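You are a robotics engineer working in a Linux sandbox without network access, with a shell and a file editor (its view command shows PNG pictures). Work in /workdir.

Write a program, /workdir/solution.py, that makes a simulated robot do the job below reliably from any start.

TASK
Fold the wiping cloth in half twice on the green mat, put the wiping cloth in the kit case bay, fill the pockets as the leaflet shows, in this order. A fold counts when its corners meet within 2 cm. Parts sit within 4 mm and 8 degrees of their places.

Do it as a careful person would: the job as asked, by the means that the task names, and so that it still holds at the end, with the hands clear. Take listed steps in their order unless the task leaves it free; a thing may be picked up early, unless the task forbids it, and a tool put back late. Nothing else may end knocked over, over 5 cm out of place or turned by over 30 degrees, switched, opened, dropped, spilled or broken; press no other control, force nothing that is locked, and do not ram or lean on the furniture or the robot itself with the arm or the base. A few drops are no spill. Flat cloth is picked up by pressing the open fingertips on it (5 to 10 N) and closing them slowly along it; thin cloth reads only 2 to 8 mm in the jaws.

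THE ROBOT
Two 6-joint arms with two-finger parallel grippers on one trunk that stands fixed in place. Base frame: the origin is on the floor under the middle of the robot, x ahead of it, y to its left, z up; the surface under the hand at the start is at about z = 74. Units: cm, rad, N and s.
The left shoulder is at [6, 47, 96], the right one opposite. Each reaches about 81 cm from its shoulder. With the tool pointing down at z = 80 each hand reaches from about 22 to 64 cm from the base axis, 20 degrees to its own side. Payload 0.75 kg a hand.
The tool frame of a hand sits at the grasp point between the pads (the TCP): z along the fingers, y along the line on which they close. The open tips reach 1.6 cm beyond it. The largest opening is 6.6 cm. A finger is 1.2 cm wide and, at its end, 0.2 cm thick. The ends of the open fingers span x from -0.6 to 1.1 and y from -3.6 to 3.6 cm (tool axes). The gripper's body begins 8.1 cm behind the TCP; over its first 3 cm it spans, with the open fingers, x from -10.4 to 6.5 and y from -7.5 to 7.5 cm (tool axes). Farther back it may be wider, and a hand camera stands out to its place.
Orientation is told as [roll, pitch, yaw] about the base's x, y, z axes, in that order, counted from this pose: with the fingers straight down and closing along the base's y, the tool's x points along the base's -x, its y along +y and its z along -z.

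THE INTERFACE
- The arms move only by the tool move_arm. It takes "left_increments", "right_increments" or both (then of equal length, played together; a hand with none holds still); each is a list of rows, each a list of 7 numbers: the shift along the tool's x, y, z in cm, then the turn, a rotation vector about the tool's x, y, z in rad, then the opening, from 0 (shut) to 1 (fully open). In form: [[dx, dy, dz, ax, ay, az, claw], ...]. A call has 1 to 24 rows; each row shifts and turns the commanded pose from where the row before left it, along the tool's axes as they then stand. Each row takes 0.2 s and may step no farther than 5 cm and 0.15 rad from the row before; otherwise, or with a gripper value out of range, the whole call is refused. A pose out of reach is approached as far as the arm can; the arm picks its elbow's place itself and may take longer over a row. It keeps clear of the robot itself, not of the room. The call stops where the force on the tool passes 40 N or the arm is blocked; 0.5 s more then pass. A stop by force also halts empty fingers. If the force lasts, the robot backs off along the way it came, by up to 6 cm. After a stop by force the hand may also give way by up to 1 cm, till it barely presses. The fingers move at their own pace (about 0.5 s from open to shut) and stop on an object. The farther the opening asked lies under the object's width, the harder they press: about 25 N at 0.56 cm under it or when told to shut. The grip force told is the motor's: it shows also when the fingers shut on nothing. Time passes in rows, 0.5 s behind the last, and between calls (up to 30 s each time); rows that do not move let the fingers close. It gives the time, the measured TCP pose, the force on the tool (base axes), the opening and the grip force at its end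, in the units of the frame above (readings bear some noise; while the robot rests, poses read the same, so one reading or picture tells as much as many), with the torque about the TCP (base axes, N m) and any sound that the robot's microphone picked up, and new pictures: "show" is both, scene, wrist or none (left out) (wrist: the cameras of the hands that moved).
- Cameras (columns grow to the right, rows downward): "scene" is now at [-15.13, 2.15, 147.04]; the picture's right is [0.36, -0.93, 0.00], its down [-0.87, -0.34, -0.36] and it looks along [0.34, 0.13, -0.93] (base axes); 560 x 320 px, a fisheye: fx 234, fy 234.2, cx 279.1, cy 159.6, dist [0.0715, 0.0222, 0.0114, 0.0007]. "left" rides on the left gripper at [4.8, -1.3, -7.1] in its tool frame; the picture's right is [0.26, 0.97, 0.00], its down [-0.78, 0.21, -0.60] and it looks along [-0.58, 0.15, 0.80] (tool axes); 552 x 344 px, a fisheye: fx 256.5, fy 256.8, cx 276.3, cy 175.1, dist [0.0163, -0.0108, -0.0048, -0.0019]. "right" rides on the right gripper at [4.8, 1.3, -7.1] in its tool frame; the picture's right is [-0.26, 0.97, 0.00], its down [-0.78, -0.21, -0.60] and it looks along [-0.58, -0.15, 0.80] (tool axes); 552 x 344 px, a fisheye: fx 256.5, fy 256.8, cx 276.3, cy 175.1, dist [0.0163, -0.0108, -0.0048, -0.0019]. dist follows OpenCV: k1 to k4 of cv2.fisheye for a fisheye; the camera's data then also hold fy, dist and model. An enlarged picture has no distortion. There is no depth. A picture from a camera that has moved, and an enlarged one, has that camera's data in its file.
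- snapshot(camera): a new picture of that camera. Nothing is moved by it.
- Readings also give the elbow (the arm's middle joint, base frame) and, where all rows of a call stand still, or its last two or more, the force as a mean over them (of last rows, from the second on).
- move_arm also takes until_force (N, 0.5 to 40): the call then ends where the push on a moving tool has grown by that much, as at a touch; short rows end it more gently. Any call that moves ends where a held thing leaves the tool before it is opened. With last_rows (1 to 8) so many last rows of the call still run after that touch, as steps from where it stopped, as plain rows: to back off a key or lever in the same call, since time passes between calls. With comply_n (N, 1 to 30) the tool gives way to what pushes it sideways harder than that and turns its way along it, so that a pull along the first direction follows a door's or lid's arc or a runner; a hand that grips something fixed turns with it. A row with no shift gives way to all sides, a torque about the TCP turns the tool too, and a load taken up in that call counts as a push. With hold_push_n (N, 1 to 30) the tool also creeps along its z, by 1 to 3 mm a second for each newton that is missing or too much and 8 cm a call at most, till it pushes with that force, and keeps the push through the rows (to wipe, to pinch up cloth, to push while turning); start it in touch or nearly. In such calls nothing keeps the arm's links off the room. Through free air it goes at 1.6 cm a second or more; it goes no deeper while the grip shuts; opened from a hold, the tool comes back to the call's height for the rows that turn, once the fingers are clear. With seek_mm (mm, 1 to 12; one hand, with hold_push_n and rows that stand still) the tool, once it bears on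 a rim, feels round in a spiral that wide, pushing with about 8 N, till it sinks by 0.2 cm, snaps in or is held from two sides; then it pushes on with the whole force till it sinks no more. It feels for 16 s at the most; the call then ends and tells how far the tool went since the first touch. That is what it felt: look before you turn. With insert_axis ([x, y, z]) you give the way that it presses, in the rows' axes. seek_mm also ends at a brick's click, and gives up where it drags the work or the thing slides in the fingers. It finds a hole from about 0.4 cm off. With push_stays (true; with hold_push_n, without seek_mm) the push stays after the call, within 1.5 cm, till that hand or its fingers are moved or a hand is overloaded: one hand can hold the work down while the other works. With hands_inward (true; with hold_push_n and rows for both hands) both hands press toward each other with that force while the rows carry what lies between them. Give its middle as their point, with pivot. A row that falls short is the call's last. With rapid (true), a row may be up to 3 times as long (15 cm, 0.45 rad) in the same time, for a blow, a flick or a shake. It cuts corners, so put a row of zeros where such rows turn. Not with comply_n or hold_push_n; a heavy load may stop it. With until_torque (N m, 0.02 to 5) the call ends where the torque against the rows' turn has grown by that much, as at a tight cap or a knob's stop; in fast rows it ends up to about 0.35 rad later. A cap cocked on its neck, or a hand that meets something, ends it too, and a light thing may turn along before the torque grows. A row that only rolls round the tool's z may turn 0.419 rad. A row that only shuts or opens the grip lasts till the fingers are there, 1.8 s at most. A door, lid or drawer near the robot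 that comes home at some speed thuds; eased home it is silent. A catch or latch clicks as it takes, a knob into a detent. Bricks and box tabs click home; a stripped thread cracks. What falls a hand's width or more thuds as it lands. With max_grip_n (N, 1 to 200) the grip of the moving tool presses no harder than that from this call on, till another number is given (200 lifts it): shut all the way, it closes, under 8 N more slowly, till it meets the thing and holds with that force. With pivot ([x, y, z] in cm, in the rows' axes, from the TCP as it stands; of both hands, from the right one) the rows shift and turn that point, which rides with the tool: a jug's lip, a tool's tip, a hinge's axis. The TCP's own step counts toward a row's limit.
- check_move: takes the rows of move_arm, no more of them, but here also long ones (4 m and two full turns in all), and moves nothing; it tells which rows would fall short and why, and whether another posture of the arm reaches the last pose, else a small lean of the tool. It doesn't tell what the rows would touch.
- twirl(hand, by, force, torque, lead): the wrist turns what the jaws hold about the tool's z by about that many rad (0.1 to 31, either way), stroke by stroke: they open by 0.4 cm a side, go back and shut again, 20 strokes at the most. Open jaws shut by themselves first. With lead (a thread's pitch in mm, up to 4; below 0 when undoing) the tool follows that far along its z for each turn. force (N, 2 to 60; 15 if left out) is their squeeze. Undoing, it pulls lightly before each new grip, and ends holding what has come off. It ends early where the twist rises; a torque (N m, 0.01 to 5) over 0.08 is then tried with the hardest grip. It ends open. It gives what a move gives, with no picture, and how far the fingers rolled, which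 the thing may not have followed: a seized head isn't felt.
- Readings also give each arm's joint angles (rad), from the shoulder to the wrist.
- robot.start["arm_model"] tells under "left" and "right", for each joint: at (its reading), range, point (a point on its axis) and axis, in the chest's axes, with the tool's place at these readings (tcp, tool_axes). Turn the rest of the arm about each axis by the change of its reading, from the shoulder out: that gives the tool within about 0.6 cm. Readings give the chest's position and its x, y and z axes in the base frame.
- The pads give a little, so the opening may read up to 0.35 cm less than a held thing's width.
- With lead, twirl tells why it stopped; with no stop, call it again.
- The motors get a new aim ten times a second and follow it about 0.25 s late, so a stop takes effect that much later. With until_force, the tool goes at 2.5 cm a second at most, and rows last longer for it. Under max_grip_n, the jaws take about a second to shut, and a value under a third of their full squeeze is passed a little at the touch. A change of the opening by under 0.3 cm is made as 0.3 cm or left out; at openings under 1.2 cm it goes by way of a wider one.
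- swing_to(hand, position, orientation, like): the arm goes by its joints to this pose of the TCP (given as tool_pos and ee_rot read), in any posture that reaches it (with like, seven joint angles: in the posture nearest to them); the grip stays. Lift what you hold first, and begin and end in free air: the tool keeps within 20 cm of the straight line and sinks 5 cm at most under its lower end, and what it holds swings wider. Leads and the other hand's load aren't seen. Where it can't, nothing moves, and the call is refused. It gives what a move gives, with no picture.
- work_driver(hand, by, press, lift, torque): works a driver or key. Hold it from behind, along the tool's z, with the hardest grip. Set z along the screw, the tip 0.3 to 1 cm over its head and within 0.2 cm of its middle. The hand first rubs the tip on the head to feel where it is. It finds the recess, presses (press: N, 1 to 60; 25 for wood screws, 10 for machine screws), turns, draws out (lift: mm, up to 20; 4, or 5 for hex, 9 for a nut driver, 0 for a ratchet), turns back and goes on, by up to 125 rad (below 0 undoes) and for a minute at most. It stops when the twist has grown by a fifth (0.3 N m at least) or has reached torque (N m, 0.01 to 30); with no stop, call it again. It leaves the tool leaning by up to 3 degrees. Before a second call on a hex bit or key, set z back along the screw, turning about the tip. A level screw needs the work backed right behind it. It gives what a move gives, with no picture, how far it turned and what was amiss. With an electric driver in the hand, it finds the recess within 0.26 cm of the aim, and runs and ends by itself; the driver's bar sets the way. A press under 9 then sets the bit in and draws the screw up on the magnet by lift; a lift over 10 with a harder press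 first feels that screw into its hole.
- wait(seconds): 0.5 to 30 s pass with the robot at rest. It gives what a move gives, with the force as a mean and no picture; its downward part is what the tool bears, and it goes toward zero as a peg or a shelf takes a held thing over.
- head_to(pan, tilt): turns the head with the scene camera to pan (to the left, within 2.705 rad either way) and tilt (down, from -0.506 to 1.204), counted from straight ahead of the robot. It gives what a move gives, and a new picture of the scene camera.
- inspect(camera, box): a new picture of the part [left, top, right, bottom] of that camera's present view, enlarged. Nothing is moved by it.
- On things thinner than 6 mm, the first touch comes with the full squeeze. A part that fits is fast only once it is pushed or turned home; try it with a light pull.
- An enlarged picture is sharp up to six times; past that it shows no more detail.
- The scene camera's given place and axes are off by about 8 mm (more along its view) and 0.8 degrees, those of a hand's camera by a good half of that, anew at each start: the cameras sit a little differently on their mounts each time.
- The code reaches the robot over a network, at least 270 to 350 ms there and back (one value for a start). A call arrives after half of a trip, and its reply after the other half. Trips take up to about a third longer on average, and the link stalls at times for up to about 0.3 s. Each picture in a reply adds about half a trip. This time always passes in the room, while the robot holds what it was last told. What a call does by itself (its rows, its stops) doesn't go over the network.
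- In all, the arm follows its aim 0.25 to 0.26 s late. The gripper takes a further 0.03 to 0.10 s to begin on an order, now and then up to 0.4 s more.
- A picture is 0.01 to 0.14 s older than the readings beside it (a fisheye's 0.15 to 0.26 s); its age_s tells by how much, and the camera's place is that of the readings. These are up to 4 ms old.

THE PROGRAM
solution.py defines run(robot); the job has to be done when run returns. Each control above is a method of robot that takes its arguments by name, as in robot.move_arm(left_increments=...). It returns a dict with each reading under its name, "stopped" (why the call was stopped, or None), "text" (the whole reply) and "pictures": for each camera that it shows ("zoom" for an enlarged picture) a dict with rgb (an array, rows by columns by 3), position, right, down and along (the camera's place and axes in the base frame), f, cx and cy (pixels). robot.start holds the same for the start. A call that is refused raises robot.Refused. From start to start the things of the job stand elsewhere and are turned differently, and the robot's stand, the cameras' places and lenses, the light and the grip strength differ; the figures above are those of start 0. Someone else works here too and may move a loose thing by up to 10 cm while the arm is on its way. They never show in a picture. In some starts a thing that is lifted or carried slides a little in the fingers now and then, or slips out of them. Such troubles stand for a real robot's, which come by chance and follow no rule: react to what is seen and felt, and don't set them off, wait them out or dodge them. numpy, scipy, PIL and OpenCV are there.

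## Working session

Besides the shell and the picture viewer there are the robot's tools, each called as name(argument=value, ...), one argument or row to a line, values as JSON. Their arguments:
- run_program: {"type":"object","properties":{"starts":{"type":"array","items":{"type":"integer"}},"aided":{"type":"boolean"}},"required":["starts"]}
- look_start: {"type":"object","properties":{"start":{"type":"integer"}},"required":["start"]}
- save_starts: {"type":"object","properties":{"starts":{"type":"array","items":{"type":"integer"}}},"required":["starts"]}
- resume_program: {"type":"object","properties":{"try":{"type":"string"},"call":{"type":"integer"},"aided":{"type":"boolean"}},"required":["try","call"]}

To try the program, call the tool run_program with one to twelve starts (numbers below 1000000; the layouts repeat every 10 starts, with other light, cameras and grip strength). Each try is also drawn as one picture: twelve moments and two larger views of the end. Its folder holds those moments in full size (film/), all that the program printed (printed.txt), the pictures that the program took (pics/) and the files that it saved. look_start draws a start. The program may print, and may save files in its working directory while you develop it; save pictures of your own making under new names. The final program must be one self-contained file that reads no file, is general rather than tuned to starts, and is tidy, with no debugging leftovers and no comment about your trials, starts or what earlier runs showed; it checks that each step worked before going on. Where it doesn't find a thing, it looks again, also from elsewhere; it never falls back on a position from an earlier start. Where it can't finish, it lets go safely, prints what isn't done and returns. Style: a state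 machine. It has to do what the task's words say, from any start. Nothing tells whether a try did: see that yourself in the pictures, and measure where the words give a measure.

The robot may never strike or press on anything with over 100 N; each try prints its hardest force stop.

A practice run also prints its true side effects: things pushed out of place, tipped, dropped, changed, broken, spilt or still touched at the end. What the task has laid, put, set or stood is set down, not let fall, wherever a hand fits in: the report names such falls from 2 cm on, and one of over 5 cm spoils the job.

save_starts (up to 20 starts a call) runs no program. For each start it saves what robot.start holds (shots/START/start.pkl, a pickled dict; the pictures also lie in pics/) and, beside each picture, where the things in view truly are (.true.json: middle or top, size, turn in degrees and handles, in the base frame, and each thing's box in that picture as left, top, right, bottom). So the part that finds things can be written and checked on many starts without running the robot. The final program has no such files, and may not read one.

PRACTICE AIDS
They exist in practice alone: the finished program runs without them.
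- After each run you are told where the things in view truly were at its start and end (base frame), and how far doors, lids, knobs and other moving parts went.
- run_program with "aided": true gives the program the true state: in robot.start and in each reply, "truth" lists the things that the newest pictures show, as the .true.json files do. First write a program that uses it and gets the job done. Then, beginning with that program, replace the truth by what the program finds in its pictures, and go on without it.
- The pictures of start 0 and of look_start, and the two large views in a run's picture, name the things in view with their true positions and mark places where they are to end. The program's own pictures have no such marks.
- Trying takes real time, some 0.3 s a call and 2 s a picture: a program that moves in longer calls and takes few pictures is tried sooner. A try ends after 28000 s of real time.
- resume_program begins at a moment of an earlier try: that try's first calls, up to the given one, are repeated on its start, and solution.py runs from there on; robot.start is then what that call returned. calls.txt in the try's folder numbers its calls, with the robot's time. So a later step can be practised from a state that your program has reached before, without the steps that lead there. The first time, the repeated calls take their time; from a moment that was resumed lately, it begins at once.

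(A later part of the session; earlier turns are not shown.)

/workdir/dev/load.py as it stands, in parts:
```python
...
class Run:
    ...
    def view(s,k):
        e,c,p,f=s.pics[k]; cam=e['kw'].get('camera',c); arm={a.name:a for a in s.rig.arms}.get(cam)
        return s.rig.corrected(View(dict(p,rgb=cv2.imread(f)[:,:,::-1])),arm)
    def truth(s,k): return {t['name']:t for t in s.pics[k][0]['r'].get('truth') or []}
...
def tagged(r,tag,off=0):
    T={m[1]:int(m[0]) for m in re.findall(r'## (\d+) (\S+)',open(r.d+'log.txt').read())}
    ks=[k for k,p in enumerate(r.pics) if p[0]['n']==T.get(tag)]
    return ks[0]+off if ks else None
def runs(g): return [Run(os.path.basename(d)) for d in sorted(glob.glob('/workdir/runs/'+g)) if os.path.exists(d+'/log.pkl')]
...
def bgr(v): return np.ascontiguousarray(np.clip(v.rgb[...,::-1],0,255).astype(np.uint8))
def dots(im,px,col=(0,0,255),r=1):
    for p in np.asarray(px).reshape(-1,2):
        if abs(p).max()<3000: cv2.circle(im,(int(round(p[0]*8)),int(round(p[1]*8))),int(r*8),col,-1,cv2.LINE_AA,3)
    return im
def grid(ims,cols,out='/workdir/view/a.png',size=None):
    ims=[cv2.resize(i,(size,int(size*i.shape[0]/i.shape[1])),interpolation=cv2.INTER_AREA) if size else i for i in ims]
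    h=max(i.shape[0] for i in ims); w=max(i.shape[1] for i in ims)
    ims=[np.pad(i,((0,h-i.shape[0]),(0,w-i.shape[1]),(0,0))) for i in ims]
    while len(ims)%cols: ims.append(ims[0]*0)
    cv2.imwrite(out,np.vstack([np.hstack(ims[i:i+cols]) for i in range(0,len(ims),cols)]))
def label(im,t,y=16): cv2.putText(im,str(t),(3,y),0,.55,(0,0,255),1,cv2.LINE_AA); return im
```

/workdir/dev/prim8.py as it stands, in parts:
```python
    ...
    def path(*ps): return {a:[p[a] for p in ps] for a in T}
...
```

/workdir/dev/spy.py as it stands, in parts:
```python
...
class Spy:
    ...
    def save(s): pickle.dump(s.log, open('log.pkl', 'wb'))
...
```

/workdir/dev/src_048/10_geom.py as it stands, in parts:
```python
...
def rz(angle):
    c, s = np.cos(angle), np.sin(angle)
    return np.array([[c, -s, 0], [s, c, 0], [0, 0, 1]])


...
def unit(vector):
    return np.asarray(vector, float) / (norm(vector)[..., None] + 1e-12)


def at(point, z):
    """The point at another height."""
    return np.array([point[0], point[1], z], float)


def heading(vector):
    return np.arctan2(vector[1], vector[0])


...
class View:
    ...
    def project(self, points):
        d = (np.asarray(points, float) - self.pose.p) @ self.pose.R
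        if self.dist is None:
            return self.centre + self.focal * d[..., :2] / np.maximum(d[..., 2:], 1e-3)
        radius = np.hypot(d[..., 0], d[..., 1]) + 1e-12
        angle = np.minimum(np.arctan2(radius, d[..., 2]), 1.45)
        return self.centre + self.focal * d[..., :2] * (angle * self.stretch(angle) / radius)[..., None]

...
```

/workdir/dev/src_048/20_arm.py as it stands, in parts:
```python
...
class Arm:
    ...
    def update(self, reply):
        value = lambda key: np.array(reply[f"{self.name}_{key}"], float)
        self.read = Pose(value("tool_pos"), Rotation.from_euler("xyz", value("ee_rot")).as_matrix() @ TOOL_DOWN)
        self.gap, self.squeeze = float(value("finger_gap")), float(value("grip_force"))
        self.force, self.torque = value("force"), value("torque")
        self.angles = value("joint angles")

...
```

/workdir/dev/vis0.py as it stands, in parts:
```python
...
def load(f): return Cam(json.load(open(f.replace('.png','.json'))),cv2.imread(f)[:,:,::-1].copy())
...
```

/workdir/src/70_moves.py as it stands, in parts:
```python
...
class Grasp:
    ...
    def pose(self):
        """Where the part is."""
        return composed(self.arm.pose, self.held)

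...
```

```bash
cd /workdir; cat src/80_job.py
```

```text
# ---------------------------------------------------------------- the job

class Job:
    """The state machine. Each state does one step, checks it and returns the next state, or None at the end."""

    TRIES = 4
    # Where the left hand stands parts for the right one, and the patches (head pan, middle, size) that hold parts.
    STAGES = [np.array([x, 0.0, TABLE]) for x in (34, 45)]
    PATCHES = ((0.6, (49, 40), (66, 50)), (0.0, (46, 2), (56, 48)), (-0.3, (46, -32), (56, 40)))

    def __init__(self, robot):
        self.robot, self.rig = robot, Rig(robot)
        self.case = Case(kit_parts())
        self.mat = self.cloth = self.spine = self.transfer = self.grasp = None
        self.folds, self.stowed = 0, False
        self.tries = Counter()

    def run(self):
        state = self.calibrate
        while state:
            try:
                note('STATE', state.__name__, len(self.robot.log), self.transfer.part.name if self.transfer else '')  # dev
                state = state()
            except (Trouble, self.robot.Refused) as trouble:
                print(f"{state.__name__}: {trouble}")
                note('TROUBLE', state.__name__, trouble)  # dev
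                state = self.recover()
        undone = (["fold the cloth twice"] * (self.folds < 2) + ["put the cloth in the bay"] * (not self.stowed)
                  + [f"seat the {part.name}" for part in self.case.empty])
        print("Not done: " + "; ".join(undone) if undone else "The job is done.")

    def may_try(self, *step):
        self.tries[step] += 1
        return self.tries[step] <= self.TRIES

    def recover(self):
        """Frees the hands and takes them away, then goes on from a fresh look."""
        for _ in range(3):
            try:
                self.free_hands()
                break
            except (Trouble, self.robot.Refused) as trouble:
                print(f"recover: {trouble}")
                note('TROUBLE recover', trouble)  # dev
        self.tries["trouble"] += 1
        if self.tries["trouble"] > 5 * self.TRIES:
            return None
        return self.calibrate if self.case.home is None else self.choose_part if self.stowed else self.assess_cloth

    def free_hands(self):
        rig, grasp = self.rig, self.grasp
        if not self.stowed:
            return abandon_cloth(rig)
        if grasp and grasp.holds:
            grasp.put_back()
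        elif grasp:
            grasp.release(TAKING_ROOM)
        self.grasp = None
        for arm in rig.arms:
            rest(rig, arm)

    def calibrate(self):
        if not self.may_try("calibrate"):
            return None
        self.mat = calibrate(self.rig)
        park(self.rig, self.rig.arms)
        find_case(self.rig, self.case)
        self.case.home = self.case.pose
        return self.assess_cloth

    # ------------------------------------------------------------ the cloth

    def strip_place(self):
        """Where the strip lies for the second fold, with room for the flat right hand beside the case."""
        return np.array([43.2, max(5.5, self.case.corners(0)[:, 1].max() + 23.3), 0.0])

    def packet_place(self):
        """Where the folded cloth lies before it is drawn into the bay."""
        bay = self.case.bay()
        place = bay.centre - bay.entry * (bay.to_wall + 25.7)
        return place + left_of(bay.entry) * (np.clip(place[0], 36, 47) - place[0])

    def assess_cloth(self):
        """Tells from the cloth's outline what has been done to it, and what comes next."""
        self.rig.aim_head(0)
        cloth = Cloth(self.rig, self.mat, 60) if self.folds < 2 else Cloth(self.rig, self.mat - LEFT * 16, 60, width=84)
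        if self.case.covers(cloth.centre):
            return self.check_bay
        cloth = self.cloth = Cloth(self.rig, cloth.centre, cloth.length + 14, 0.2 + 0.2 * (cloth.folds == 2))
        assessed(self)  # dev
        if cloth.folds is None:
            print("The cloth lies in no shape that can be folded on.")
            return None
        self.folds = cloth.folds
        if self.folds == 0:
            return self.fold_first
        self.spine = cloth.axis(self.spine)
        if self.folds == 1:
            aligned = self.spine @ LEFT > np.cos(0.13) and norm(cloth.centre - self.strip_place()) < 2.5
            return self.fold_second if aligned and cloth.length > 30.5 else self.align_strip
        faces_bay = self.lead() @ self.case.bay().entry > np.cos(0.25)
        return self.stow_cloth if faces_bay and norm(cloth.centre - self.packet_place()) < 5 else self.turn_packet

    def lead(self):
        """The side of the folded cloth that leads into the bay: that of the second fold."""
        return left_of(self.spine)

    def fold_first(self):
        if not self.may_try("first fold"):
            return None
        self.spine = -AHEAD
        fold_by_hanging(self.rig, self.cloth, (self.cloth.centre[1] + self.strip_place()[1]) / 2)
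        return self.assess_cloth

    def align_strip(self):
        if self.may_try("align strip"):
            slide_strip(self.rig, self.cloth, self.spine, self.strip_place())
            self.spine = LEFT
            return self.assess_cloth
        return self.fold_second

    def fold_second(self):
        if not self.may_try("second fold"):
            return None
        fold_by_turning(self.rig, self.cloth)
        return self.assess_cloth

    def turn_packet(self):
        if self.may_try("turn packet"):
            angle = wrap(heading(self.case.bay().entry) - heading(self.lead()))
            twist(self.rig, self.rig.left, self.cloth.centre, self.packet_place(), angle)
            self.spine = rz(angle) @ self.spine
            return self.assess_cloth
        return self.stow_cloth

    def stow_cloth(self):
        if not self.may_try("stow cloth"):
            return None
        find_case(self.rig, self.case)
        draw_into_bay(self.rig, self.cloth, self.case.bay())
        return self.check_bay

    def check_bay(self):
        """Sees whether the cloth lies within the bay, and slides it to the bay's middle if it does not."""
        rig, case = self.rig, self.case
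        find_case(rig, case)
        cloth = Cloth(rig, case.bay().centre, 36, 1.0)
        stowed(self, cloth)  # dev
        require(cloth.area > 100 and case.covers(cloth.centre), "the cloth does not lie in the case")
        beyond = abs(seen_from(case.pose, cloth.points) - Case.BAY_CENTRE) - Case.BAY_SIDES / 2
        if beyond[:, :2].max() > 1.2 and self.may_try("settle cloth"):
            shift = case.bay().centre - cloth.centre
            twist(rig, rig.right, cloth.centre + unit(shift) * 4, case.bay().centre + unit(shift) * 4, 0.0, 1.1)
            rest(rig, rig.right)
            return self.check_bay
        self.stowed = True
        rest(rig, rig.left)
        return self.choose_part

    # ------------------------------------------------------------ the parts

    def survey(self):
        """Looks for the loose parts: first standing, then lying, and at last from the left hand's camera."""
        rig, missing, views = self.rig, list(self.case.empty), []

        def search(view, grid, poses_at):
            known = self.case.contents() + [(part, part.pose) for part in self.case.empty if part not in missing]
            for part in find_parts(view, grid, missing, poses_at, known, room_blocks(self.case)) if missing else ():
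                missing.remove(part)

        for pan, centre, sides in self.PATCHES:
            if missing:
                grid = level_grid(at(centre, TABLE), 0, *sides, 0.4)
                rig.aim_head(pan)
                views.append((view_of(rig, grid), grid))
                search(*views[-1], standing)
        for view, grid in views:
            search(view, grid, lying)
        for centre in ((36, 36), (58, 32), (58, 52), (34, 8)) if missing == self.case.empty else ():
            if missing == self.case.empty:
                grid = level_grid(at(centre, TABLE), 0, 32, 32, 0.4)
                rig.move({rig.left: rig.left.swing(rig.left.upright(at(centre, 104) - AHEAD * 10, 0))}, still=3)
                view = view_of(rig, grid, rig.left)
                search(view, grid, standing)
                search(view, grid, lying)
                rest(rig, rig.left)
        return [part for part in self.case.empty if part not in missing]

    def obstacles(self, part):
        loose = [(other, other.pose) for other in self.case.empty if other is not part and other.pose]
        return [part_block(*each) for each in loose + self.case.contents()] + room_blocks(self.case)

    def free_stage(self, part):
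        room = lambda spot: min(block.distance(spot[None] + UP) for block in self.obstacles(part))
        return max(self.STAGES, key=lambda spot: min(room(spot), 6))

    def good_lies(self, part, upright):
        """Poses in which the part would lie so that a hand can stand it up."""
        trial = copy.copy(part)
        for arm in self.rig.arms:
            for angle in (2.3, 2.0, 1.7):
                R = rz(arm.bearing(upright.p) + angle * arm.side - heading(part.pose.R[:, 2])) @ part.pose.R
                trial.pose = Pose(at(upright.p, part.pose.p[2]) - R[:, 2] * part.key_height(), R)
                if plan_transfer(arm, trial, upright, self.obstacles(part)):
                    yield trial.pose

    def plan(self, part):
        """Sets the part's next transfer: into its pocket, else upright onto the mat, else into a better lie."""
        left, right = self.rig.arms
        spot = self.free_stage(part)
        upright = Pose(spot, rz(right.bearing(spot) + np.pi / 2))
        choices = [(right, self.case.seat(part), self.seat_part)] if part.stands else []
        if not part.stands or norm(part.pose.p - spot) > 3:
            choices += [(left, upright, self.stage_part), (right, upright, self.stage_part)]
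        if not part.stands:
            choices += [(arm, lie, self.stage_part) for lie in self.good_lies(part, upright) for arm in (left, right)]
        for arm, target, state in choices if self.tries["part", part] < 3 * self.TRIES else ():
            if arm is left or part.pose.p[1] < 12:
                self.transfer = plan_transfer(arm, part, target, self.obstacles(part), [case_block(self.case)])
                if self.transfer:
                    self.tries["part", part] += 1
                    return state
        note('   noplan', part.name, part.pose.p)  # dev
        return None

    def choose_part(self):
        """Takes on the first part of the leaflet that is found and can be reached."""
        if not self.case.empty:
            return self.check_pockets
        for part in sorted(self.survey(), key=lambda part: norm(part.pose.p - self.STAGES[0]) > 8):
            state = self.plan(part)
            if state:
                return state
        return self.choose_part if self.may_try("survey") else None

    def stage_part(self):
        grasp = self.grasp = Grasp(self.rig, self.transfer)
        grasp.take()
        grasp.carry()
        grasp.set_down(composed(self.transfer.end, inverted(self.transfer.grip)).p)
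        rest(self.rig, grasp.arm)
        self.grasp = None
        return self.plan(grasp.part) or self.choose_part

    def seat_part(self):
        find_case(self.rig, self.case)
        grasp = self.grasp = Grasp(self.rig, self.transfer)
        grasp.take()
        grasp.carry()
        Insertion(grasp, self.case).run()
        seated(self, grasp.part)  # dev
        rest(self.rig, grasp.arm)
        self.grasp = None
        return self.choose_part

    def check_pockets(self):
        """Looks at the filled case, and goes back for any part that is not in its pocket."""
        case = self.case
        find_case(self.rig, case)
        matcher = Matcher(self.rig.zoom(np.r_[case.corners(0), case.corners(11)]), case.pose.p, 0.1)
        scores = {part: matcher.search(part, [pose], shifts_within(0.6, 0.1))[0] for part, pose in case.contents()}
        note('FINAL', np.round(list(scores.values()), 2))  # dev
        case.empty = [part for part in case.parts if scores[part] < 0.15]
        for part in case.empty:
            part.pose = None
        return self.choose_part if case.empty and self.may_try("check pockets") else None


def run(robot):
    Job(robot).run()
```

```bash
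cd /workdir; cat dev/base.py dev/p2.py dev/c1.py dev/build.sh dev/spy.py; cat dev/slip.py dev/tr2.py dev/sum.py dev/sh.py
```

```text
OPT=dict(ax=0,advance=.55,inset=4.5,hem=3.0,top=10.7)
NAMES=[p.name for p in kit_parts()]
STATE={}
def calibrated(rig,mat,ag,ag2):
    note('mat',mat*[1,1,57.3],round(ag,2),round(ag2,2),'rise',round(rig.left.rise,2),'dq',*[np.degrees(a.error[6:]) for a in rig.arms])
    pickle.dump((mat,rig.scene_error,[(a.error,a.rise) for a in rig.arms]),open('cal.pkl','wb'))
def spread(C):
    D=norm(C[:,None]-C[None])
    return 'pairs %s diag %s max %.1f'%(np.array([D[0,3],D[1,2],D[0,1],D[2,3]]).round(1),np.array([D[0,2],D[1,3]]).round(1),D.max())
def tell(rig,tag):
    t=TRUTH.get('wiping cloth')
    if not t: note('##',len(rig.robot.log),tag); return np.zeros((4,3))
    C=np.array(t['own_corners']); note('##',len(rig.robot.log),tag,t['own_corners'],t['lies_open'],t['top_z'],spread(C)); return C
def probe(rig,tag,c,w=40):
    if OPT.get('quiet'): return np.zeros((4,3))
    rig.zoom(rectangle(at(c,75),0,w,w)); return tell(rig,tag)
def flap(rig,tag,c,w=20):
    C=probe(rig,tag,c,w); note('FLAP',tag,*((C[[1,2]]-rig.right.tip)@rig.right.pose.R),rig.right.gap,rig.left.gap)
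def rel(C,yaw=0): return ((C-at(C.mean(0),74))@rz(yaw)).round(1).tolist()
def assessed(job):
    c=job.cloth; t=job.tries
    tag='twisted' if t['turn packet',] else 'fold2' if t['second fold',] else 'turned' if t['align strip',] else 'fold1' if t['first fold',] else 'start'
    C=tell(job.rig,tag); s='seen %s %.1f %.1f %.2f yaw %.2f'%(c.centre[:2],c.length,c.width,c.area/c.length/c.width,heading(c.axis(AHEAD)))
    if tag in('fold1','turned'): note('MISS1',(C[3]-C[0])[:2].round(1),(C[2]-C[1])[:2].round(1),s)
    elif tag=='fold2': note('MISS2',rel(C),spread(C),'off',(C[[1,2]].mean(0)-C[[0,3]].mean(0)).round(1),s)
    elif tag=='twisted': note('MISST',rel(C,heading(job.case.bay().entry)),spread(C),s)
    else: note(s)
def stowed(job,c):
    C=tell(job.rig,'bay'); B=job.case.bay(); note('MISS3',rel(C,heading(B.entry)),spread(C),'seen',(c.centre-B.centre)@rz(heading(B.entry)),round(c.length,1),round(c.width,1),'case',job.case.pose.p-job.case.home.p)
def mark(rig,tag,part=None,*a):
    k=NAMES.index(part.name) if part else ''
    note('##',len(rig.robot.log),'%s%s'%(tag,k),*[round(x,2) if isinstance(x,float) else x for x in a])
def keep(rig,**k):
    STATE[len(rig.robot.log)]={a:tuple(b) for a,b in k.items()}; pickle.dump(STATE,open('state.pkl','wb'))
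def seated(job,part):
    if TRUTH: job.rig.zoom(rectangle(job.case.mouth(part),0,10,10),job.rig.right); t=TRUTH[part.name]; mark(job.rig,'done',part,t['centre'],t['tilt'],t['foot_top_z'],'case',TRUTH['kit case']['centre'],TRUTH['kit case']['yaw'])
def parts_only(robot):
    job=Job(robot); job.stowed=True; job.folds=2
    job.assess_cloth=lambda:(rest(job.rig,job.rig.left),rest(job.rig,job.rig.right),job.choose_part)[-1]
    job.run(); return job
DROPS={336:[(0,'left',9),(5,'right',2)],338:[(1,'left',10),(4,'left',9)],341:[(2,'right',3),(6,'left',8)],343:[(3,'left',7),(7,'right',1)]}.get(NO,[])
_carry=Grasp.carry
def carry(self):
    for d in DROPS:
        if d[:2]==(NAMES.index(self.part.name),self.arm.name):
            DROPS.remove(d); path=self.transfer.path; self.move(path[:d[2]+1],2.5); note('DROP',d,self.pose.p)
            self.rig.grip([self.arm],[min(6.6,self.width+1.5)]*4+[0]*3,may_stop=True); self.move(path[d[2]:],2.5)
    _carry(self)
Grasp.carry=carry
def main(robot):
    if NO>=300: return parts_only(robot)
    v=NO//10%12
    OPT.update(top=[12.4,10.7,9.2][v%3],hem=[3.0,3.8][v//3%2],inset=[4.5,3.5][v//6],advance=[.55,.8][v%2]); note('VAR',OPT)
    job=Job(robot); job.choose_part=None; job.run()
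#!/bin/bash
cd /workdir; cat src/[1-8]*.py dev/spy.py "$@" > solution.py; python3 -m py_compile solution.py && echo built


import os, pickle, time, traceback
np.set_printoptions(precision=2, suppress=True, linewidth=220)
_out = []
def note(*a):
    if not _out: _out.append(open('log.txt', 'w', buffering=1))
    print(*a, file=_out[0])
TRUTH = {}
NO = int(os.getcwd().split('start')[-1].split('_')[0]) if 'start' in os.getcwd() else 0
class Spy:
    def __init__(s, robot):
        s._r = robot; s.start = robot.start; s.Refused = robot.Refused; s.log = []; s._upd(robot.start); s.t0 = time.time()
        pickle.dump(robot.start, open('start.pkl', 'wb'))
    def _upd(s, r):
        for t in r.get('truth') or []: TRUTH[t['name']] = t
    def __getattr__(s, name):
        def f(**kw):
            t = time.time(); r = getattr(s._r, name)(**kw); s._upd(r)
            s.log.append(dict(n=len(s.log) + 1, name=name, kw=kw, wall=time.time() - t, r={k: v for k, v in r.items() if k != 'pictures'},
                              pics={c: {a: b for a, b in p.items() if a != 'rgb'} for c, p in (r.get('pictures') or {}).items()}))
            if r.get('stopped') or 'out of reach' in r['text']:
                note('   !!', len(s.log), name, r.get('stopped'), [l for l in r['text'].split('\n') if 'out of reach' in l])
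            return r
        return f
    def save(s): pickle.dump(s.log, open('log.pkl', 'wb'))
def state(rig, tag, arms=None):
    for a in arms or rig.arms:
        P = a.pose
        note(len(rig.robot.log), tag, a.name[0], P.p, 'tilt', np.degrees(P.R[:2, 2]).round(1), 'F', a.force, 'Tx %.2f' % (P.R.T @ a.torque)[0], 'gap', a.gap, a.squeeze)
def run(robot):
    spy = Spy(robot)
    try: main(spy)
    except Exception: note(traceback.format_exc()); print(traceback.format_exc()[-600:])
    finally: spy.save(); note('wall', time.time() - spy.t0)
exec(open('/workdir/dev/load.py').read())
import ast
for d in sorted(glob.glob('/workdir/runs/'+sys.argv[1]),key=lambda d:int(d.split('start')[1])):
    L=open(d+'/log.txt').read().split('\n'); D={}
    for l in L:
        m=re.match(r'## (\d+) (\S+) (\[\[.*?\]\]) (\S+) (\S+)',l)
        if m: D[m[2]]=np.array(ast.literal_eval(m[3]))
    if 'bay' not in D or 'rim3' not in D: continue
    to=unit(at(D['in3'].mean(0)-D['rim3'].mean(0),0)); gap=[l.split()[-1] for l in L if l.startswith('gap')]
    def rel_(t): C=D[t]; e=C-C[[0,3]].mean(0); return e
    b=rel_('twisted'); s='%s %s'%(d[-3:],gap)
    f=lambda e:' '.join('%4.1f'%v for v in (e@to)[[0,3,2,1]])+' /'+' '.join('%4.1f'%v for v in (e@left_of(to))[[0,3,2,1]])
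    s+=' tw '+f(b)+' | d1,d2:'
    for t in ('shut3','lift3','rim3','bay'): e=rel_(t)-b; s+=' %4.1f,%4.1f'%((e@to)[1],(e@to)[2])
    C=D['bay']; print(s,'| bay',f(rel_('bay')),'max %.1f'%norm(C[:,None]-C[None]).max())
exec(open('/workdir/dev/load.py').read())
import ast
for d in sorted(glob.glob('/workdir/runs/'+sys.argv[1]),key=lambda d:int(d.split('start')[1])):
    L=open(d+'/log.txt').read().split('\n'); D={}
    for l in L:
        m=re.match(r'## (\d+) (\S+) (\[\[.*?\]\]) (\S+) (\S+)',l)
        if m: D[m[2]]=(int(m[1]),np.array(ast.literal_eval(m[3])))
    if 'laid2' not in D: continue
    r=Run(os.path.basename(d)); print(os.path.basename(d))
    for t in sys.argv[2:]:
        if t not in D: continue
        n,C=D[t]; e=[e for e in r.log[:n] if 'left_tool_pos' in e['r']][-1]
        for a in r.rig.arms: a.update(e['r'])
        print('  %-6s'%t,'far',C[[0,3]].mean(0)[:2],'top',C[[1,2]].mean(0),'off',(C[[1,2]].mean(0)-C[[0,3]].mean(0))[:2],'R',r.rig.right.tip,'L',r.rig.left.tip)
import sys,glob,re,os
for d in sorted(glob.glob('/workdir/runs/'+sys.argv[1]),key=lambda d:int(d.split('start')[1])):
    L=open(d+'/log.txt').read().split('\n'); print(os.path.basename(d),*[l[4:].replace("'",'') for l in L if l.startswith('VAR')])
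    out=[]
    for l in L:
        if l.startswith('MISS1'): out.append('1:'+l[6:l.index('seen')].replace(' ',',').replace('],[','|').replace(',,',',').strip(','))
        elif l.startswith('MOUTH'): out.append('m'+l.split()[-1].strip(']'))
        elif l.startswith('FLAP shut'): out.append('g'+l.split()[-2])
        elif l.startswith('MISS2'): out.append('\n     F2 '+l[l.index('pairs'):l.index('seen')])
        elif l.startswith('MISST'): out.append('T '+l[l.index('max')+4:l.index('seen')])
        elif l.startswith('gap'): out.append('g'+l[4:])
        elif l.startswith('MISS3'): out.append('BAY '+l[l.index('pairs'):l.index('seen')])
        elif l.startswith('TROUBLE'): out.append('!'+l[8:].split(' ',1)[1][-22:]+'!')
    print('    ',*out)
exec(open('/workdir/dev/load.py').read())
import ast
for d in sorted(glob.glob('/workdir/runs/'+sys.argv[1])):
    if not os.path.exists(d+'/log.txt'): continue
    L=open(d+'/log.txt').read().split('\n'); rows=[]
    for l in L:
        m=re.match(r'## (\d+) (\S+) (\[\[.*?\]\]) (\S+) (\S+)',l)
        if m: rows.append((m[2],np.array(ast.literal_eval(m[3]))))
    D=dict(rows)
    if 'bay' not in D: continue
    to=unit(at(D['bay'].mean(0)-D['rim3'].mean(0),0)) if 'rim3' in D else -LEFT
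    print(os.path.basename(d), [l for l in L if l.startswith(('down ','under ','shut '))])
    on=False
    for t,C in rows:
        on|=t=='fold2'
        if on:
            e=(C-C[3]); print('   %-8s'%t,'along',(e@to).round(1)[[2,1,0]],'aside',(e@left_of(to)).round(1)[[2,1,0]],'z',(C[:,2]-74).round(1)[[3,2,1,0]],'c3',C[3][:2],'max %.1f'%norm(C[:,None]-C[None]).max())
```

```bash
cd /workdir; cat src/20_arm.py
```

```text
# ---------------------------------------------------------------- arms

class Arm:
    """Kinematics of one arm, and the error between its readings and its true pose."""

    UPPER, FORE, HAND = np.array([6.0, 0.0, 30.0]), 30.0, 19.97
    # Spread of the error: camera shift and turn on its mount, then the six joints' offsets.
    SPREAD = np.array([0.5] * 3 + [0.008] * 3 + [0.02] * 3 + [0.04] * 3)
    # Joint ranges, with the wrist kept bent away from its singular posture.
    LOW, HIGH = np.array([-3.0, -1.8, 0.05, -2.2, 0.2, -2.9]), np.array([3.0, 1.25, 3.0, 2.2, 2.15, 2.9])

    def __init__(self, name, start):
        self.name = name
        self.side = 1 if name == "left" else -1
        self.shoulder = np.array([6.0, 47.0 * self.side, 96.0])
        self.error = np.zeros(12)
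        self.rise = 0.0
        self.update(start)
        self.aim = self.read.R
        self.opening = FULL_GAP if self.gap > FULL_GAP - 0.3 else self.gap
        self.whole = View(start["pictures"][name])
        camera = self.whole.told
        self.mount = Pose(self.read.R.T @ (camera.p - self.read.p), self.read.R.T @ camera.R)

    def update(self, reply):
        value = lambda key: np.array(reply[f"{self.name}_{key}"], float)
        self.read = Pose(value("tool_pos"), Rotation.from_euler("xyz", value("ee_rot")).as_matrix() @ TOOL_DOWN)
        self.gap, self.squeeze = float(value("finger_gap")), float(value("grip_force"))
        self.force, self.torque = value("force"), value("torque")
        self.angles = value("joint angles")

    def forward(self, q):
        upper = rz(q[0]) @ ry(q[1])
        fore = upper @ ry(q[2])
        tool = fore @ rz(q[3]) @ ry(q[4]) @ rz(q[5])
        return Pose(self.shoulder + upper @ self.UPPER + fore[:, 2] * self.FORE + tool[:, 2] * self.HAND, tool)

    def inverse(self, pose):
        wrist = pose.p - pose.R[:, 2] * self.HAND - self.shoulder
        upper, offset = norm(self.UPPER), np.arctan2(self.UPPER[0], self.UPPER[2])
        bend = np.arccos(np.clip((wrist @ wrist - upper ** 2 - self.FORE ** 2) / (2 * upper * self.FORE), -1, 1))
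        lean = np.arctan2(norm(wrist[:2]), wrist[2]) - np.arctan2(self.FORE * np.sin(bend),
                                                                  upper + self.FORE * np.cos(bend))
        m = (rz(heading(wrist)) @ ry(lean + bend)).T @ pose.R
        return np.array([heading(wrist), lean - offset, bend + offset, np.arctan2(m[1, 2], m[0, 2]),
                         np.arccos(np.clip(m[2, 2], -1, 1)), np.arctan2(m[2, 1], -m[2, 0])])

    def true_of(self, read):
        pose = self.forward(self.inverse(read) + self.error[6:])
        return Pose(pose.p + UP * self.rise, pose.R)

    def reading_of(self, pose):
        """The reading that the arm gives when it truly is at this pose."""
        read = pose
        for _ in range(3):
            true, model = self.true_of(read), self.forward(self.inverse(read))
            read = Pose(pose.p - true.p + model.p, pose.R @ true.R.T @ model.R)
        return read

    @property
    def pose(self):
        return self.true_of(self.read)

    def tool_in(self, view):
        """The true pose of the tool when its camera took this view."""
        R = view.told.R @ self.mount.R.T
        return self.true_of(Pose(view.told.p - R @ self.mount.p, R))

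    def camera_at(self, tool):
        return Pose(tool.p + tool.R @ (self.mount.p + self.error[:3]), tool.R @ turn(self.error[3:6]) @ self.mount.R)

    def bearing(self, point):
        return heading(point - self.shoulder)

    @property
    def tip(self):
        pose = self.pose
        return pose.p + pose.R[:, 2] * TIP

    @property
    def holds(self):
        return self.opening == 0 and self.gap > 0.1

    def reaches(self, pose, stoop=1.17):
        return norm(pose.p - pose.R[:, 2] * self.HAND - self.shoulder) < 59.3 and self.inverse(pose)[1] < stoop

    def margin(self, pose):
        """How far, in rad, the joints are from their limits at this pose."""
        q = self.inverse(pose)
        return min((q - self.LOW).min(), (self.HIGH - q).min()) if self.reaches(pose, self.HIGH[1]) else -1.0

    def swing(self, goal):
        """Poses that lead to the goal with the joints turning evenly."""
        begin, end = self.inverse(self.pose), self.inverse(goal)
        return [self.forward(q) for q in np.linspace(begin, end, int(abs(end - begin).max() / 0.12) + 2)[1:]]

    def lean_for(self, tips, R, direction, least=0.0):
        """The least lean toward this direction with which the fingertips reach all these points."""
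        for lean in np.arange(least, 1.2, 0.02):
            if all(self.reaches(tipped(tip, tilt(direction, lean) @ R)) for tip in tips):
                return lean
        raise Trouble(f"the {self.name} hand cannot reach {np.round(tips[0])}")

    def reaching(self, tip, R):
        """The pose with the fingertips at this point, leaned outward from R as far as the reach needs."""
        out, closing = toward(self.bearing(tip)), unit(at(R[:, 1], 0))
        direction = unit(out - 0.5 * closing * (out @ closing))
        return tipped(tip, tilt(direction, self.lean_for([tip], R, direction)) @ R)

    def upright(self, point, yaw, least=0.0):
        """The pose at this point with the tool turned by yaw and pointing down as nearly as it can."""
        point, R = np.asarray(point, float), rz(yaw) @ TOOL_DOWN
        out = toward(self.bearing(point))
        return Pose(point, tilt(out, self.lean_for([point - UP * TIP], R, out, least)) @ R)


class Rig:
    """The robot: moves in the work frame and corrected pictures."""

    def __init__(self, robot):
        self.robot = robot
        self.left, self.right = self.arms = [Arm(name, robot.start) for name in ("left", "right")]
        self.scene_error = np.zeros(6)
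        self.scene, self.pan = View(robot.start["pictures"]["scene"]), None

    def call(self, name, **arguments):
        reply = getattr(self.robot, name)(**arguments)
        if "left_tool_pos" in reply:
            for arm in self.arms:
                arm.update(reply)
        return reply

    def play(self, rows, may_stop=False, **options):
        """Runs rows that are given in the base frame as (shift, turn, opening). True if none was stopped."""
        count = max(len(each) for each in rows.values())
        for first in range(0, count, 24):
            increments, aims = {}, {}
            for arm, each in rows.items():
                each = each + [(STILL, STILL, each[-1][2])] * (count - len(each))
                R, out = arm.aim, []
                for shift, spin, opening in each[first:first + 24]:
                    out.append([float(v) for v in (*(R.T @ shift), *(R.T @ spin), opening / FULL_GAP)])
                    R = turn(spin) @ R
                increments[arm.name + "_increments"], aims[arm] = out, (R, opening)
            reply = self.call("move_arm", **increments, **options)
            for arm, (R, opening) in aims.items():
                short = reply["stopped"] or f"{arm.name} hand out of reach" in reply["text"]
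                arm.aim, arm.opening = arm.read.R if short else R, opening
            if reply["stopped"]:
                require(may_stop, reply["stopped"])
                return False
        return True

    def move(self, paths, step=4.0, still=0, opening=None, **options):
        """Takes each arm through its poses, in step, starting from where it is measured to be."""
        rows = {arm: [] for arm in paths}
        last = {arm: arm.read for arm in paths}
        gaps = {arm: arm.opening if opening is None else opening for arm in paths}
        for index in range(max(len(path) for path in paths.values())):
            legs = {}
            for arm, path in paths.items():
                goal = arm.reading_of(path[min(index, len(path) - 1)])
                legs[arm], last[arm] = (goal.p - last[arm].p, turn_of(goal.R @ last[arm].R.T)), goal
            count = int(max(max(norm(shift) / step, norm(spin) / 0.14) for shift, spin in legs.values())) + 1
            for arm, (shift, spin) in legs.items():
                rows[arm] += [(shift / count, spin / count, gaps[arm])] * count
        for arm in paths:
            rows[arm] += [(STILL, STILL, gaps[arm])] * still
        return self.play(rows, **options)

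    def settle(self, goals, tolerance=0.15, tries=3):
        """Corrects the arms until they rest at their goals."""
        for _ in range(tries):
            off = {arm: [goal] for arm, goal in goals.items()
                   if norm(goal.p - arm.pose.p) > tolerance
                   or norm(turn_of(goal.R @ arm.pose.R.T)) > tolerance / 15}
            if off:
                self.move(off, still=2)

    def follow(self, plans, **options):
        """Plays each arm's (pose, opening) steps as they stand, from wherever it is."""
        rows = {}
        for arm, plan in plans.items():
            reads = [arm.reading_of(pose) for pose, _ in plan]
            rows[arm] = [(b.p - a.p, turn_of(b.R @ a.R.T), opening)
                         for a, b, (_, opening) in zip(reads, reads[1:], plan[1:])]
        return self.play(rows, **options)

    def grip(self, arms, openings, **options):
        """Steps the fingers through these openings while the arms stand still."""
        return self.play({arm: [(STILL, STILL, gap) for gap in openings] for arm in arms}, **options)

    def corrected(self, view, arm=None):
        if arm:
            return view.placed(arm.camera_at(arm.tool_in(view)))
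        p, R = view.told
        return view.placed(Pose(p + R @ self.scene_error[:3], R @ turn(self.scene_error[3:])))

    def snapshot(self, arm=None):
        name = arm.name if arm else "scene"
        return self.corrected(View(self.call("snapshot", camera=name)["pictures"][name]), arm)

    def aim_head(self, pan):
        if pan != self.pan:
            self.scene, self.pan = View(self.call("head_to", pan=pan, tilt=HEAD_TILT)["pictures"]["scene"]), pan

    def zoom(self, points, arm=None):
        """An enlarged picture of these points, from the scene camera or from an arm's."""
        whole = arm.whole.placed(arm.camera_at(arm.pose)) if arm else self.corrected(self.scene)
        pixels = whole.project(points)
        size = np.array(whole.rgb.shape[1::-1]) - 1
        low = np.clip(pixels.min(0), 0, size - 40)
        high = np.clip(pixels.max(0), low + 40, size)
        reply = self.call("inspect", camera=arm.name if arm else "scene", box=[int(v) for v in (*low, *high)])
        return self.corrected(View(reply["pictures"]["zoom"]), arm)
```

```bash
cd /workdir; cat dev/load.py; ls runs | sed 's/_start.*//' | uniq -c | tail -8; grep -v '^   !!' runs/047_start*0/log.txt | sed -n '1,60p' | cut -d: -f2- | cut -c1-200 | sed -n 12,50p
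```

```text
import pickle,json,glob,os,sys,cv2,numpy as np
G={}; exec(''.join(open(f).read() for f in sorted(glob.glob('/workdir/src/[1-8]*.py'))),G); globals().update(G)
np.set_printoptions(precision=2,suppress=True,linewidth=220)
class Run:
    def __init__(s,name):
        s.d='/workdir/runs/'+name+'/'; s.start=pickle.load(open(s.d+'start.pkl','rb')); s.log=pickle.load(open(s.d+'log.pkl','rb'))
        s.rig=Rig(s); s.mat,s.rig.scene_error,E=pickle.load(open(s.d+'cal.pkl','rb'))
        for a,(e,r) in zip(s.rig.arms,E): a.error,a.rise=e,r
        files=sorted(f for f in glob.glob(s.d+'pics/*.png') if not os.path.basename(f).startswith('000')); s.pics=[]
        for e in s.log:
            for c,p in e['pics'].items():
                if files: s.pics.append((e,c,p,files.pop(0)))
    def view(s,k):
        e,c,p,f=s.pics[k]; cam=e['kw'].get('camera',c); arm={a.name:a for a in s.rig.arms}.get(cam)
        return s.rig.corrected(View(dict(p,rgb=cv2.imread(f)[:,:,::-1])),arm)
    def truth(s,k): return {t['name']:t for t in s.pics[k][0]['r'].get('truth') or []}
    def zooms(s): return [k for k,p in enumerate(s.pics) if p[1]=='zoom']
import re
NAMES=['air duster can','swab tube','solvent bottle','grease stick','wipes box','ferrule cleaner','eye loupe','dust cap pot']
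def tagged(r,tag,off=0):
    T={m[1]:int(m[0]) for m in re.findall(r'## (\d+) (\S+)',open(r.d+'log.txt').read())}
    ks=[k for k,p in enumerate(r.pics) if p[0]['n']==T.get(tag)]
    return ks[0]+off if ks else None
def runs(g): return [Run(os.path.basename(d)) for d in sorted(glob.glob('/workdir/runs/'+g)) if os.path.exists(d+'/log.pkl')]
def alltruth(r,n=1e9):
    T={}
    for rep in [r.start]+[e['r'] for e in r.log if e['n']<=n]: T.update({t['name']:t for t in rep.get('truth') or []})
    return T
def bgr(v): return np.ascontiguousarray(np.clip(v.rgb[...,::-1],0,255).astype(np.uint8))
def dots(im,px,col=(0,0,255),r=1):
    for p in np.asarray(px).reshape(-1,2):
        if abs(p).max()<3000: cv2.circle(im,(int(round(p[0]*8)),int(round(p[1]*8))),int(r*8),col,-1,cv2.LINE_AA,3)
    return im
def grid(ims,cols,out='/workdir/view/a.png',size=None):
    ims=[cv2.resize(i,(size,int(size*i.shape[0]/i.shape[1])),interpolation=cv2.INTER_AREA) if size else i for i in ims]
    h=max(i.shape[0] for i in ims); w=max(i.shape[1] for i in ims)
    ims=[np.pad(i,((0,h-i.shape[0]),(0,w-i.shape[1]),(0,0))) for i in ims]
    while len(ims)%cols: ims.append(ims[0]*0)
    cv2.imwrite(out,np.vstack([np.hstack(ims[i:i+cols]) for i in range(0,len(ims),cols)]))
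def label(im,t,y=16): cv2.putText(im,str(t),(3,y),0,.55,(0,0,255),1,cv2.LINE_AA); return im
     12 041
     12 042
     12 043
     12 044
     10 045
     12 046
     12 047
     12 048
MISS1 [ 0.2 -0.6] [ 0.7 -0.5] seen [42.53 10.8 ] 32.8 16.3 0.90 yaw 0.00
STATE align_strip 46 
STATE assess_cloth 55 
## 57 turned [[59.3, 4.3, 74.1], [27.6, 6.8, 74.1], [26.9, 6.2, 74.3], [58.5, 4.1, 74.2]] 0.53 75.6 pairs [ 0.8  0.9 31.8 31.7] diag [32.5 31. ] max 32.5
MISS1 [-0.8 -0.2] [-0.7 -0.6] seen [43.27 12.86] 33.0 17.0 0.91 yaw -0.08
STATE fold_second 57 
## 72 arch [[59.3, 4.3, 74.1], [29.9, 6.4, 74.1], [29.3, 5.8, 74.2], [58.5, 4.1, 74.2]] 0.49 76.9 pairs [ 0.8  0.9 29.5 29.2] diag [30.  28.7] max 30.0
## 76 mouth0 [[59.5, 4.3, 74.1], [30.1, 6.4, 74.1], [29.3, 5.7, 74.2], [58.8, 4.1, 74.2]] 0.49 77.4 pairs [ 0.7  1.1 29.5 29.5] diag [30.2 28.8] max 30.2
MOUTH [2.5 3.3 2.7]
## 82 under [[59.5, 4.3, 74.1], [30.3, 6.3, 74.1], [29.6, 5.6, 74.2], [58.8, 4.1, 74.2]] 0.49 77.5 pairs [ 0.7  1.  29.3 29.2] diag [29.9 28.6] max 29.9
## 94 shut [[59.7, 4.3, 74.1], [28.6, 6.8, 77.3], [28.2, 6.1, 77.7], [58.9, 4.1, 74.2]] 0.51 78.2 pairs [ 0.8  0.9 31.4 31. ] diag [31.8 30.6] max 31.8
FLAP shut [ 2.33 -0.57 -3.31] [ 2.68 -0.65 -4.14] 0.24 0.0
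## 99 held [[59.7, 4.3, 74.1], [29.1, 7.4, 80.8], [28.7, 6.7, 81.3], [58.9, 4.0, 74.2]] 0.49 81.7 pairs [ 0.9  0.9 31.5 31.1] diag [31.9 30.7] max 31.9
## 107 lift2 [[58.4, 4.7, 74.1], [28.6, 7.0, 82.9], [28.2, 6.4, 83.5], [57.6, 4.4, 74.3]] 0.47 83.7 pairs [ 0.9  0.9 31.2 30.9] diag [31.7 30.4] max 31.7
FLAP lift2 [ 2.27 -0.59 -3.3 ] [ 2.63 -0.44 -4.16] 0.24 0.3
## 109 aim [[53.9, 3.0, 74.1], [30.1, 6.5, 87.9], [30.6, 5.8, 88.6], [53.1, 2.8, 74.3]] 0.39 88.6 pairs [ 0.8  1.1 27.7 26.8] diag [27.6 27. ] max 27.7
## 111 late2 [[54.7, 3.3, 74.1], [47.7, 4.2, 84.1], [47.5, 3.3, 84.3], [53.9, 3.0, 74.3]] 0.29 84.3 pairs [ 0.9  0.9 12.2 11.9] diag [12.5 11.7] max 12.5
late [-0.2   0.44]
## 113 late1 [[54.7, 2.9, 74.1], [51.4, 4.2, 79.6], [51.1, 3.2, 79.8], [53.9, 2.7, 74.3]] 0.26 79.8 pairs [0.8 1.1 6.5 6.2] diag [6.7 6. ] max 6.7
late [-0.28  0.4 ]
## 115 late0 [[55.1, 2.9, 74.1], [52.8, 3.7, 78.7], [52.5, 2.6, 78.7], [54.3, 2.4, 74.2]] 0.26 78.7 pairs [0.9 1.1 5.2 4.9] diag [5.3 4.9] max 5.3
late [-0.44  0.43]
## 117 laid2 [[55.5, 2.9, 74.1], [53.6, 3.4, 78.2], [53.3, 2.3, 78.2], [54.8, 2.3, 74.2]] 0.26 78.2 pairs [0.9 1.1 4.5 4.3] diag [4.7 4.3] max 4.7
FLAP laid2 [ 2.67 -0.07 -3.01] [ 2.34  0.59 -3.88] 0.23 0.3
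## 120 last [[56.2, 2.7, 74.1], [54.2, 2.8, 78.0], [53.8, 1.6, 78.0], [55.4, 1.9, 74.1]] 0.26 78.0 pairs [1.1 1.3 4.4 4.2] diag [4.7 4.2] max 4.7
late [-0.89  0.03] aimed -0.7171292451328162
## 121 free2 [[56.2, 2.7, 74.1], [54.2, 2.8, 78.0], [53.8, 1.6, 78.0], [55.4, 1.9, 74.1]] 0.26 78.0 pairs [1.1 1.3 4.4 4.2] diag [4.7 4.2] max 4.7
FLAP free2 [ 2.66 -0.04 -3.03] [ 2.25  0.68 -3.98] 0.23 2.8
STATE assess_cloth 127 
## 129 fold2 [[55.0, -2.5, 74.1], [52.7, -3.0, 74.7], [53.3, -3.9, 74.3], [54.1, -3.1, 74.1]] 0.27 77.0 pairs [1.1 1.2 2.4 1.1] diag [2.2 1.5] max 2.4
MISS2 [[1.2, 0.6, 0.1], [-1.1, 0.1, 0.7], [-0.5, -0.8, 0.3], [0.3, 0.0, 0.1]] pairs [1.1 1.2 2.4 1.1] diag [2.2 1.5] max 2.4 off [-1.5 -0.7  0.4] seen [49.02  6.04] 17.4 16.1 0.86 yaw -0.29
STATE turn_packet 129 
STATE assess_cloth 138 
## 140 twisted [[53.8, 20.6, 74.1], [54.7, 18.5, 74.7], [55.5, 19.3, 74.3], [54.5, 19.9, 74.1]] 0.27 77.0 pairs [1.  1.2 2.4 1.2] diag [2.1 1.5] max 2.4
MISST [[-1.0, -0.9, 0.1], [1.1, 0.2, 0.7], [0.2, 0.9, 0.3], [-0.3, -0.1, 0.1]] pairs [1.  1.2 2.4 1.2] diag [2.1 1.5] max 2.4 seen [47.3  12.91] 17.5 16.2 0.81 yaw -0.05
STATE stow_cloth 140 
## 155 under3 [[54.0, 20.4, 74.1], [54.9, 18.2, 74.7], [55.7, 19.0, 74.2], [54.7, 19.6, 74.1]] 0.26 77.0 pairs [1.1 1.2 2.5 1.2] diag [2.2 1.5] max 2.5
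## 157 shut3 [[54.0, 20.3, 74.1], [54.9, 18.2, 74.7], [55.7, 19.0, 74.3], [54.7, 19.6, 74.1]] 0.25 78.6 pairs [1.  1.2 2.4 1.2] diag [2.1 1.5] max 2.4
gap 0.31
```

```bash
cd /workdir; cat > dev/dec.py <<'E'
exec(open('/workdir/dev/load.py').read())
import ast
rows=[]
for g in sys.argv[1].split(','):
  for d in sorted(glob.glob('/workdir/runs/'+g),key=lambda d:int(d.split('start')[1])):
    L=open(d+'/log.txt').read().split('\n'); D={}
    for l in L:
        m=re.match(r'## (\d+) (\S+) (\[\[.*?\]\]) (\S+) (\S+)',l)
        if m: D[m[2]]=(int(m[1]),np.array(ast.literal_eval(m[3])))
    if 'last' not in D or 'fold2' not in D: continue
    r=Run(os.path.basename(d)); H={}
    a=unit(at(D['turned'][1][[0,3]].mean(0)-D['turned'][1][[1,2]].mean(0),0)); F=rz(heading(a))
    for t in ('shut','held','lift2','aim','late2','late1','late0','laid2','last'):
        if t not in D: continue
        n,C=D[t]; e=[e for e in r.log[:n] if 'left_tool_pos' in e['r']][-1]
        for x in r.rig.arms: x.update(e['r'])
        H[t]=(C[[1,2]].mean(0)-r.rig.right.tip)@r.rig.right.pose.R
        if t=='last': hand=(r.rig.right.tip-C[[0,3]].mean(0))@F; fl=(C[[1,2]].mean(0)-r.rig.right.tip)@F
    C=D['fold2'][1]; y=[l for l in L if l.startswith('MISS2')][-1]; yaw=float(y.split()[-1])
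    off=(C[[1,2]].mean(0)-C[[0,3]].mean(0))@rz(yaw)
    print(os.path.basename(d)[:3],d[-3:],'x',' '.join('%4.1f'%H[t][0] for t in H),' y',' '.join('%4.1f'%H[t][1] for t in ('held','late2','last')),' z',' '.join('%4.1f'%H[t][2] for t in ('shut','held','lift2','late2','last')),'hand',hand[:2].round(1),'flap',fl[:2].round(1),'off',off[:2].round(1))
    rows.append([*H['held'],*H['last'],*hand[:2],*fl[:2],*off[:2]])
np.save('/tmp/dec.npy',rows); R=np.array(rows); print(R.mean(0),R.std(0))
E
python3 dev/dec.py '046*,047*'
```

```text
047 125 x  3.5  3.4  3.4  2.5  2.0  1.9  2.0  2.0  2.1  y -0.6 -0.4  0.2  z -3.1 -3.2 -3.0 -2.7 -2.9 hand [-3.4  3.1] flap [ 2.  -2.2] off [-1.1 -0.2]
047 130 x  2.5  2.4  2.5  2.2  2.4  2.4  2.5  2.5  2.5  y -0.6  0.0  0.3  z -3.7 -3.7 -3.7 -3.4 -3.5 hand [-4.2  2.5] flap [ 2.4 -2.7] off [-1.3 -1.1]
047 142 x  3.0  2.9  3.0  2.6  2.5  2.5  2.6  2.6  2.6  y -0.5 -0.4  0.1  z -3.1 -3.0 -2.9 -3.2 -3.3 hand [-4.   2.6] flap [ 2.6 -2.3] off [-1.  -1.1]
047 153 x  2.8  2.8  2.8  2.7  3.5  3.6  3.5  3.4  3.7  y -1.0  0.2  0.1  z -2.4 -2.5 -2.3 -2.2 -2.1 hand [-3.4  3.3] flap [ 3.7 -1.4] off [0.5 0.9]
047 164 x  2.4  2.4  2.4  1.8  1.6  1.7  1.7  1.8  1.7  y -0.6  0.2  0.2  z -3.4 -3.4 -3.4 -3.0 -2.9 hand [-2.3  2.7] flap [ 1.6 -2.2] off [-0.6 -1.3]
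047 175 x  3.7  3.7  3.7  3.1  2.5  2.1  2.0  2.1  2.5  y -0.4 -0.7 -0.3  z -3.0 -3.1 -2.8 -2.8 -2.8 hand [-3.3  2.7] flap [ 2.4 -1.7] off [-0.4 -0.2]
047 186 x  2.3  2.3  2.4  3.1  3.0  2.8  2.7  2.8  2.8  y  0.3 -0.8 -0.9  z -2.4 -2.4 -2.3 -2.3 -2.4 hand [-4. -0.] flap [ 2.6 -1. ] off [-1.  -2.2]
047 197 x  4.4  4.3  4.3  4.1  3.8  4.1  4.2  4.3  4.3  y -0.9 -1.2 -0.1  z -2.2 -2.2 -2.0 -2.1 -2.1 hand [-3.2  2.7] flap [ 4.3 -1. ] off [1.3 0.7]
047 208 x  3.8  3.7  3.7  2.8  2.3  2.0  2.0  2.1  2.7  y -0.8 -0.7  0.5  z -3.0 -3.0 -2.9 -3.1 -3.2 hand [-3.2  3.8] flap [ 2.7 -2.5] off [-0.   0.2]
047 219 x  4.1  4.1  4.1  3.0  2.5  2.5  2.5  2.5  2.6  y -0.7 -0.2  0.1  z -2.5 -2.4 -2.3 -2.5 -2.4 hand [-3.3  2.9] flap [ 2.6 -1.7] off [-0.3  0.3]
047 220 x  3.2  3.2  3.2  2.8  2.8  2.7  2.8  2.8  3.0  y -0.5 -0.5 -0.0  z -3.0 -3.0 -2.9 -2.9 -2.8 hand [-4.4  2.5] flap [ 2.9 -2. ] off [-1.3 -0.3]
047 231 x  3.3  3.3  3.3  2.8  3.0  3.0  3.1  3.1  3.1  y -1.0  0.1  0.1  z -3.2 -3.2 -3.2 -3.4 -3.3 hand [-2.8  3.6] flap [ 3.1 -2.4] off [ 0.7 -0.4]
[ 3.22 -0.62 -2.93  2.8   0.04 -2.81 -3.47  2.69  2.74 -1.92 -0.38 -0.4 ] [0.64 0.35 0.43 0.67 0.33 0.45 0.56 0.91 0.67 0.54 0.81 0.86]
```

```bash
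cd /workdir; cat > dev/t_flap.py <<'E'
exec(open('/workdir/dev/load.py').read())
ims=[]
for r in runs('047*'):
    k=tagged(r,'free2',1); v=r.view(k); C=np.array(r.truth(k)['wiping cloth']['own_corners'])
    im=bgr(v).copy(); px=v.project(C)
    dots(im,px[[1,2]],(0,0,255),2); dots(im,px[[0,3]],(255,0,0),2); ims.append(label(im,r.d[-4:-1]))
grid(ims,3,size=552)
E
python3 dev/t_flap.py
```

```text
(no output)
```

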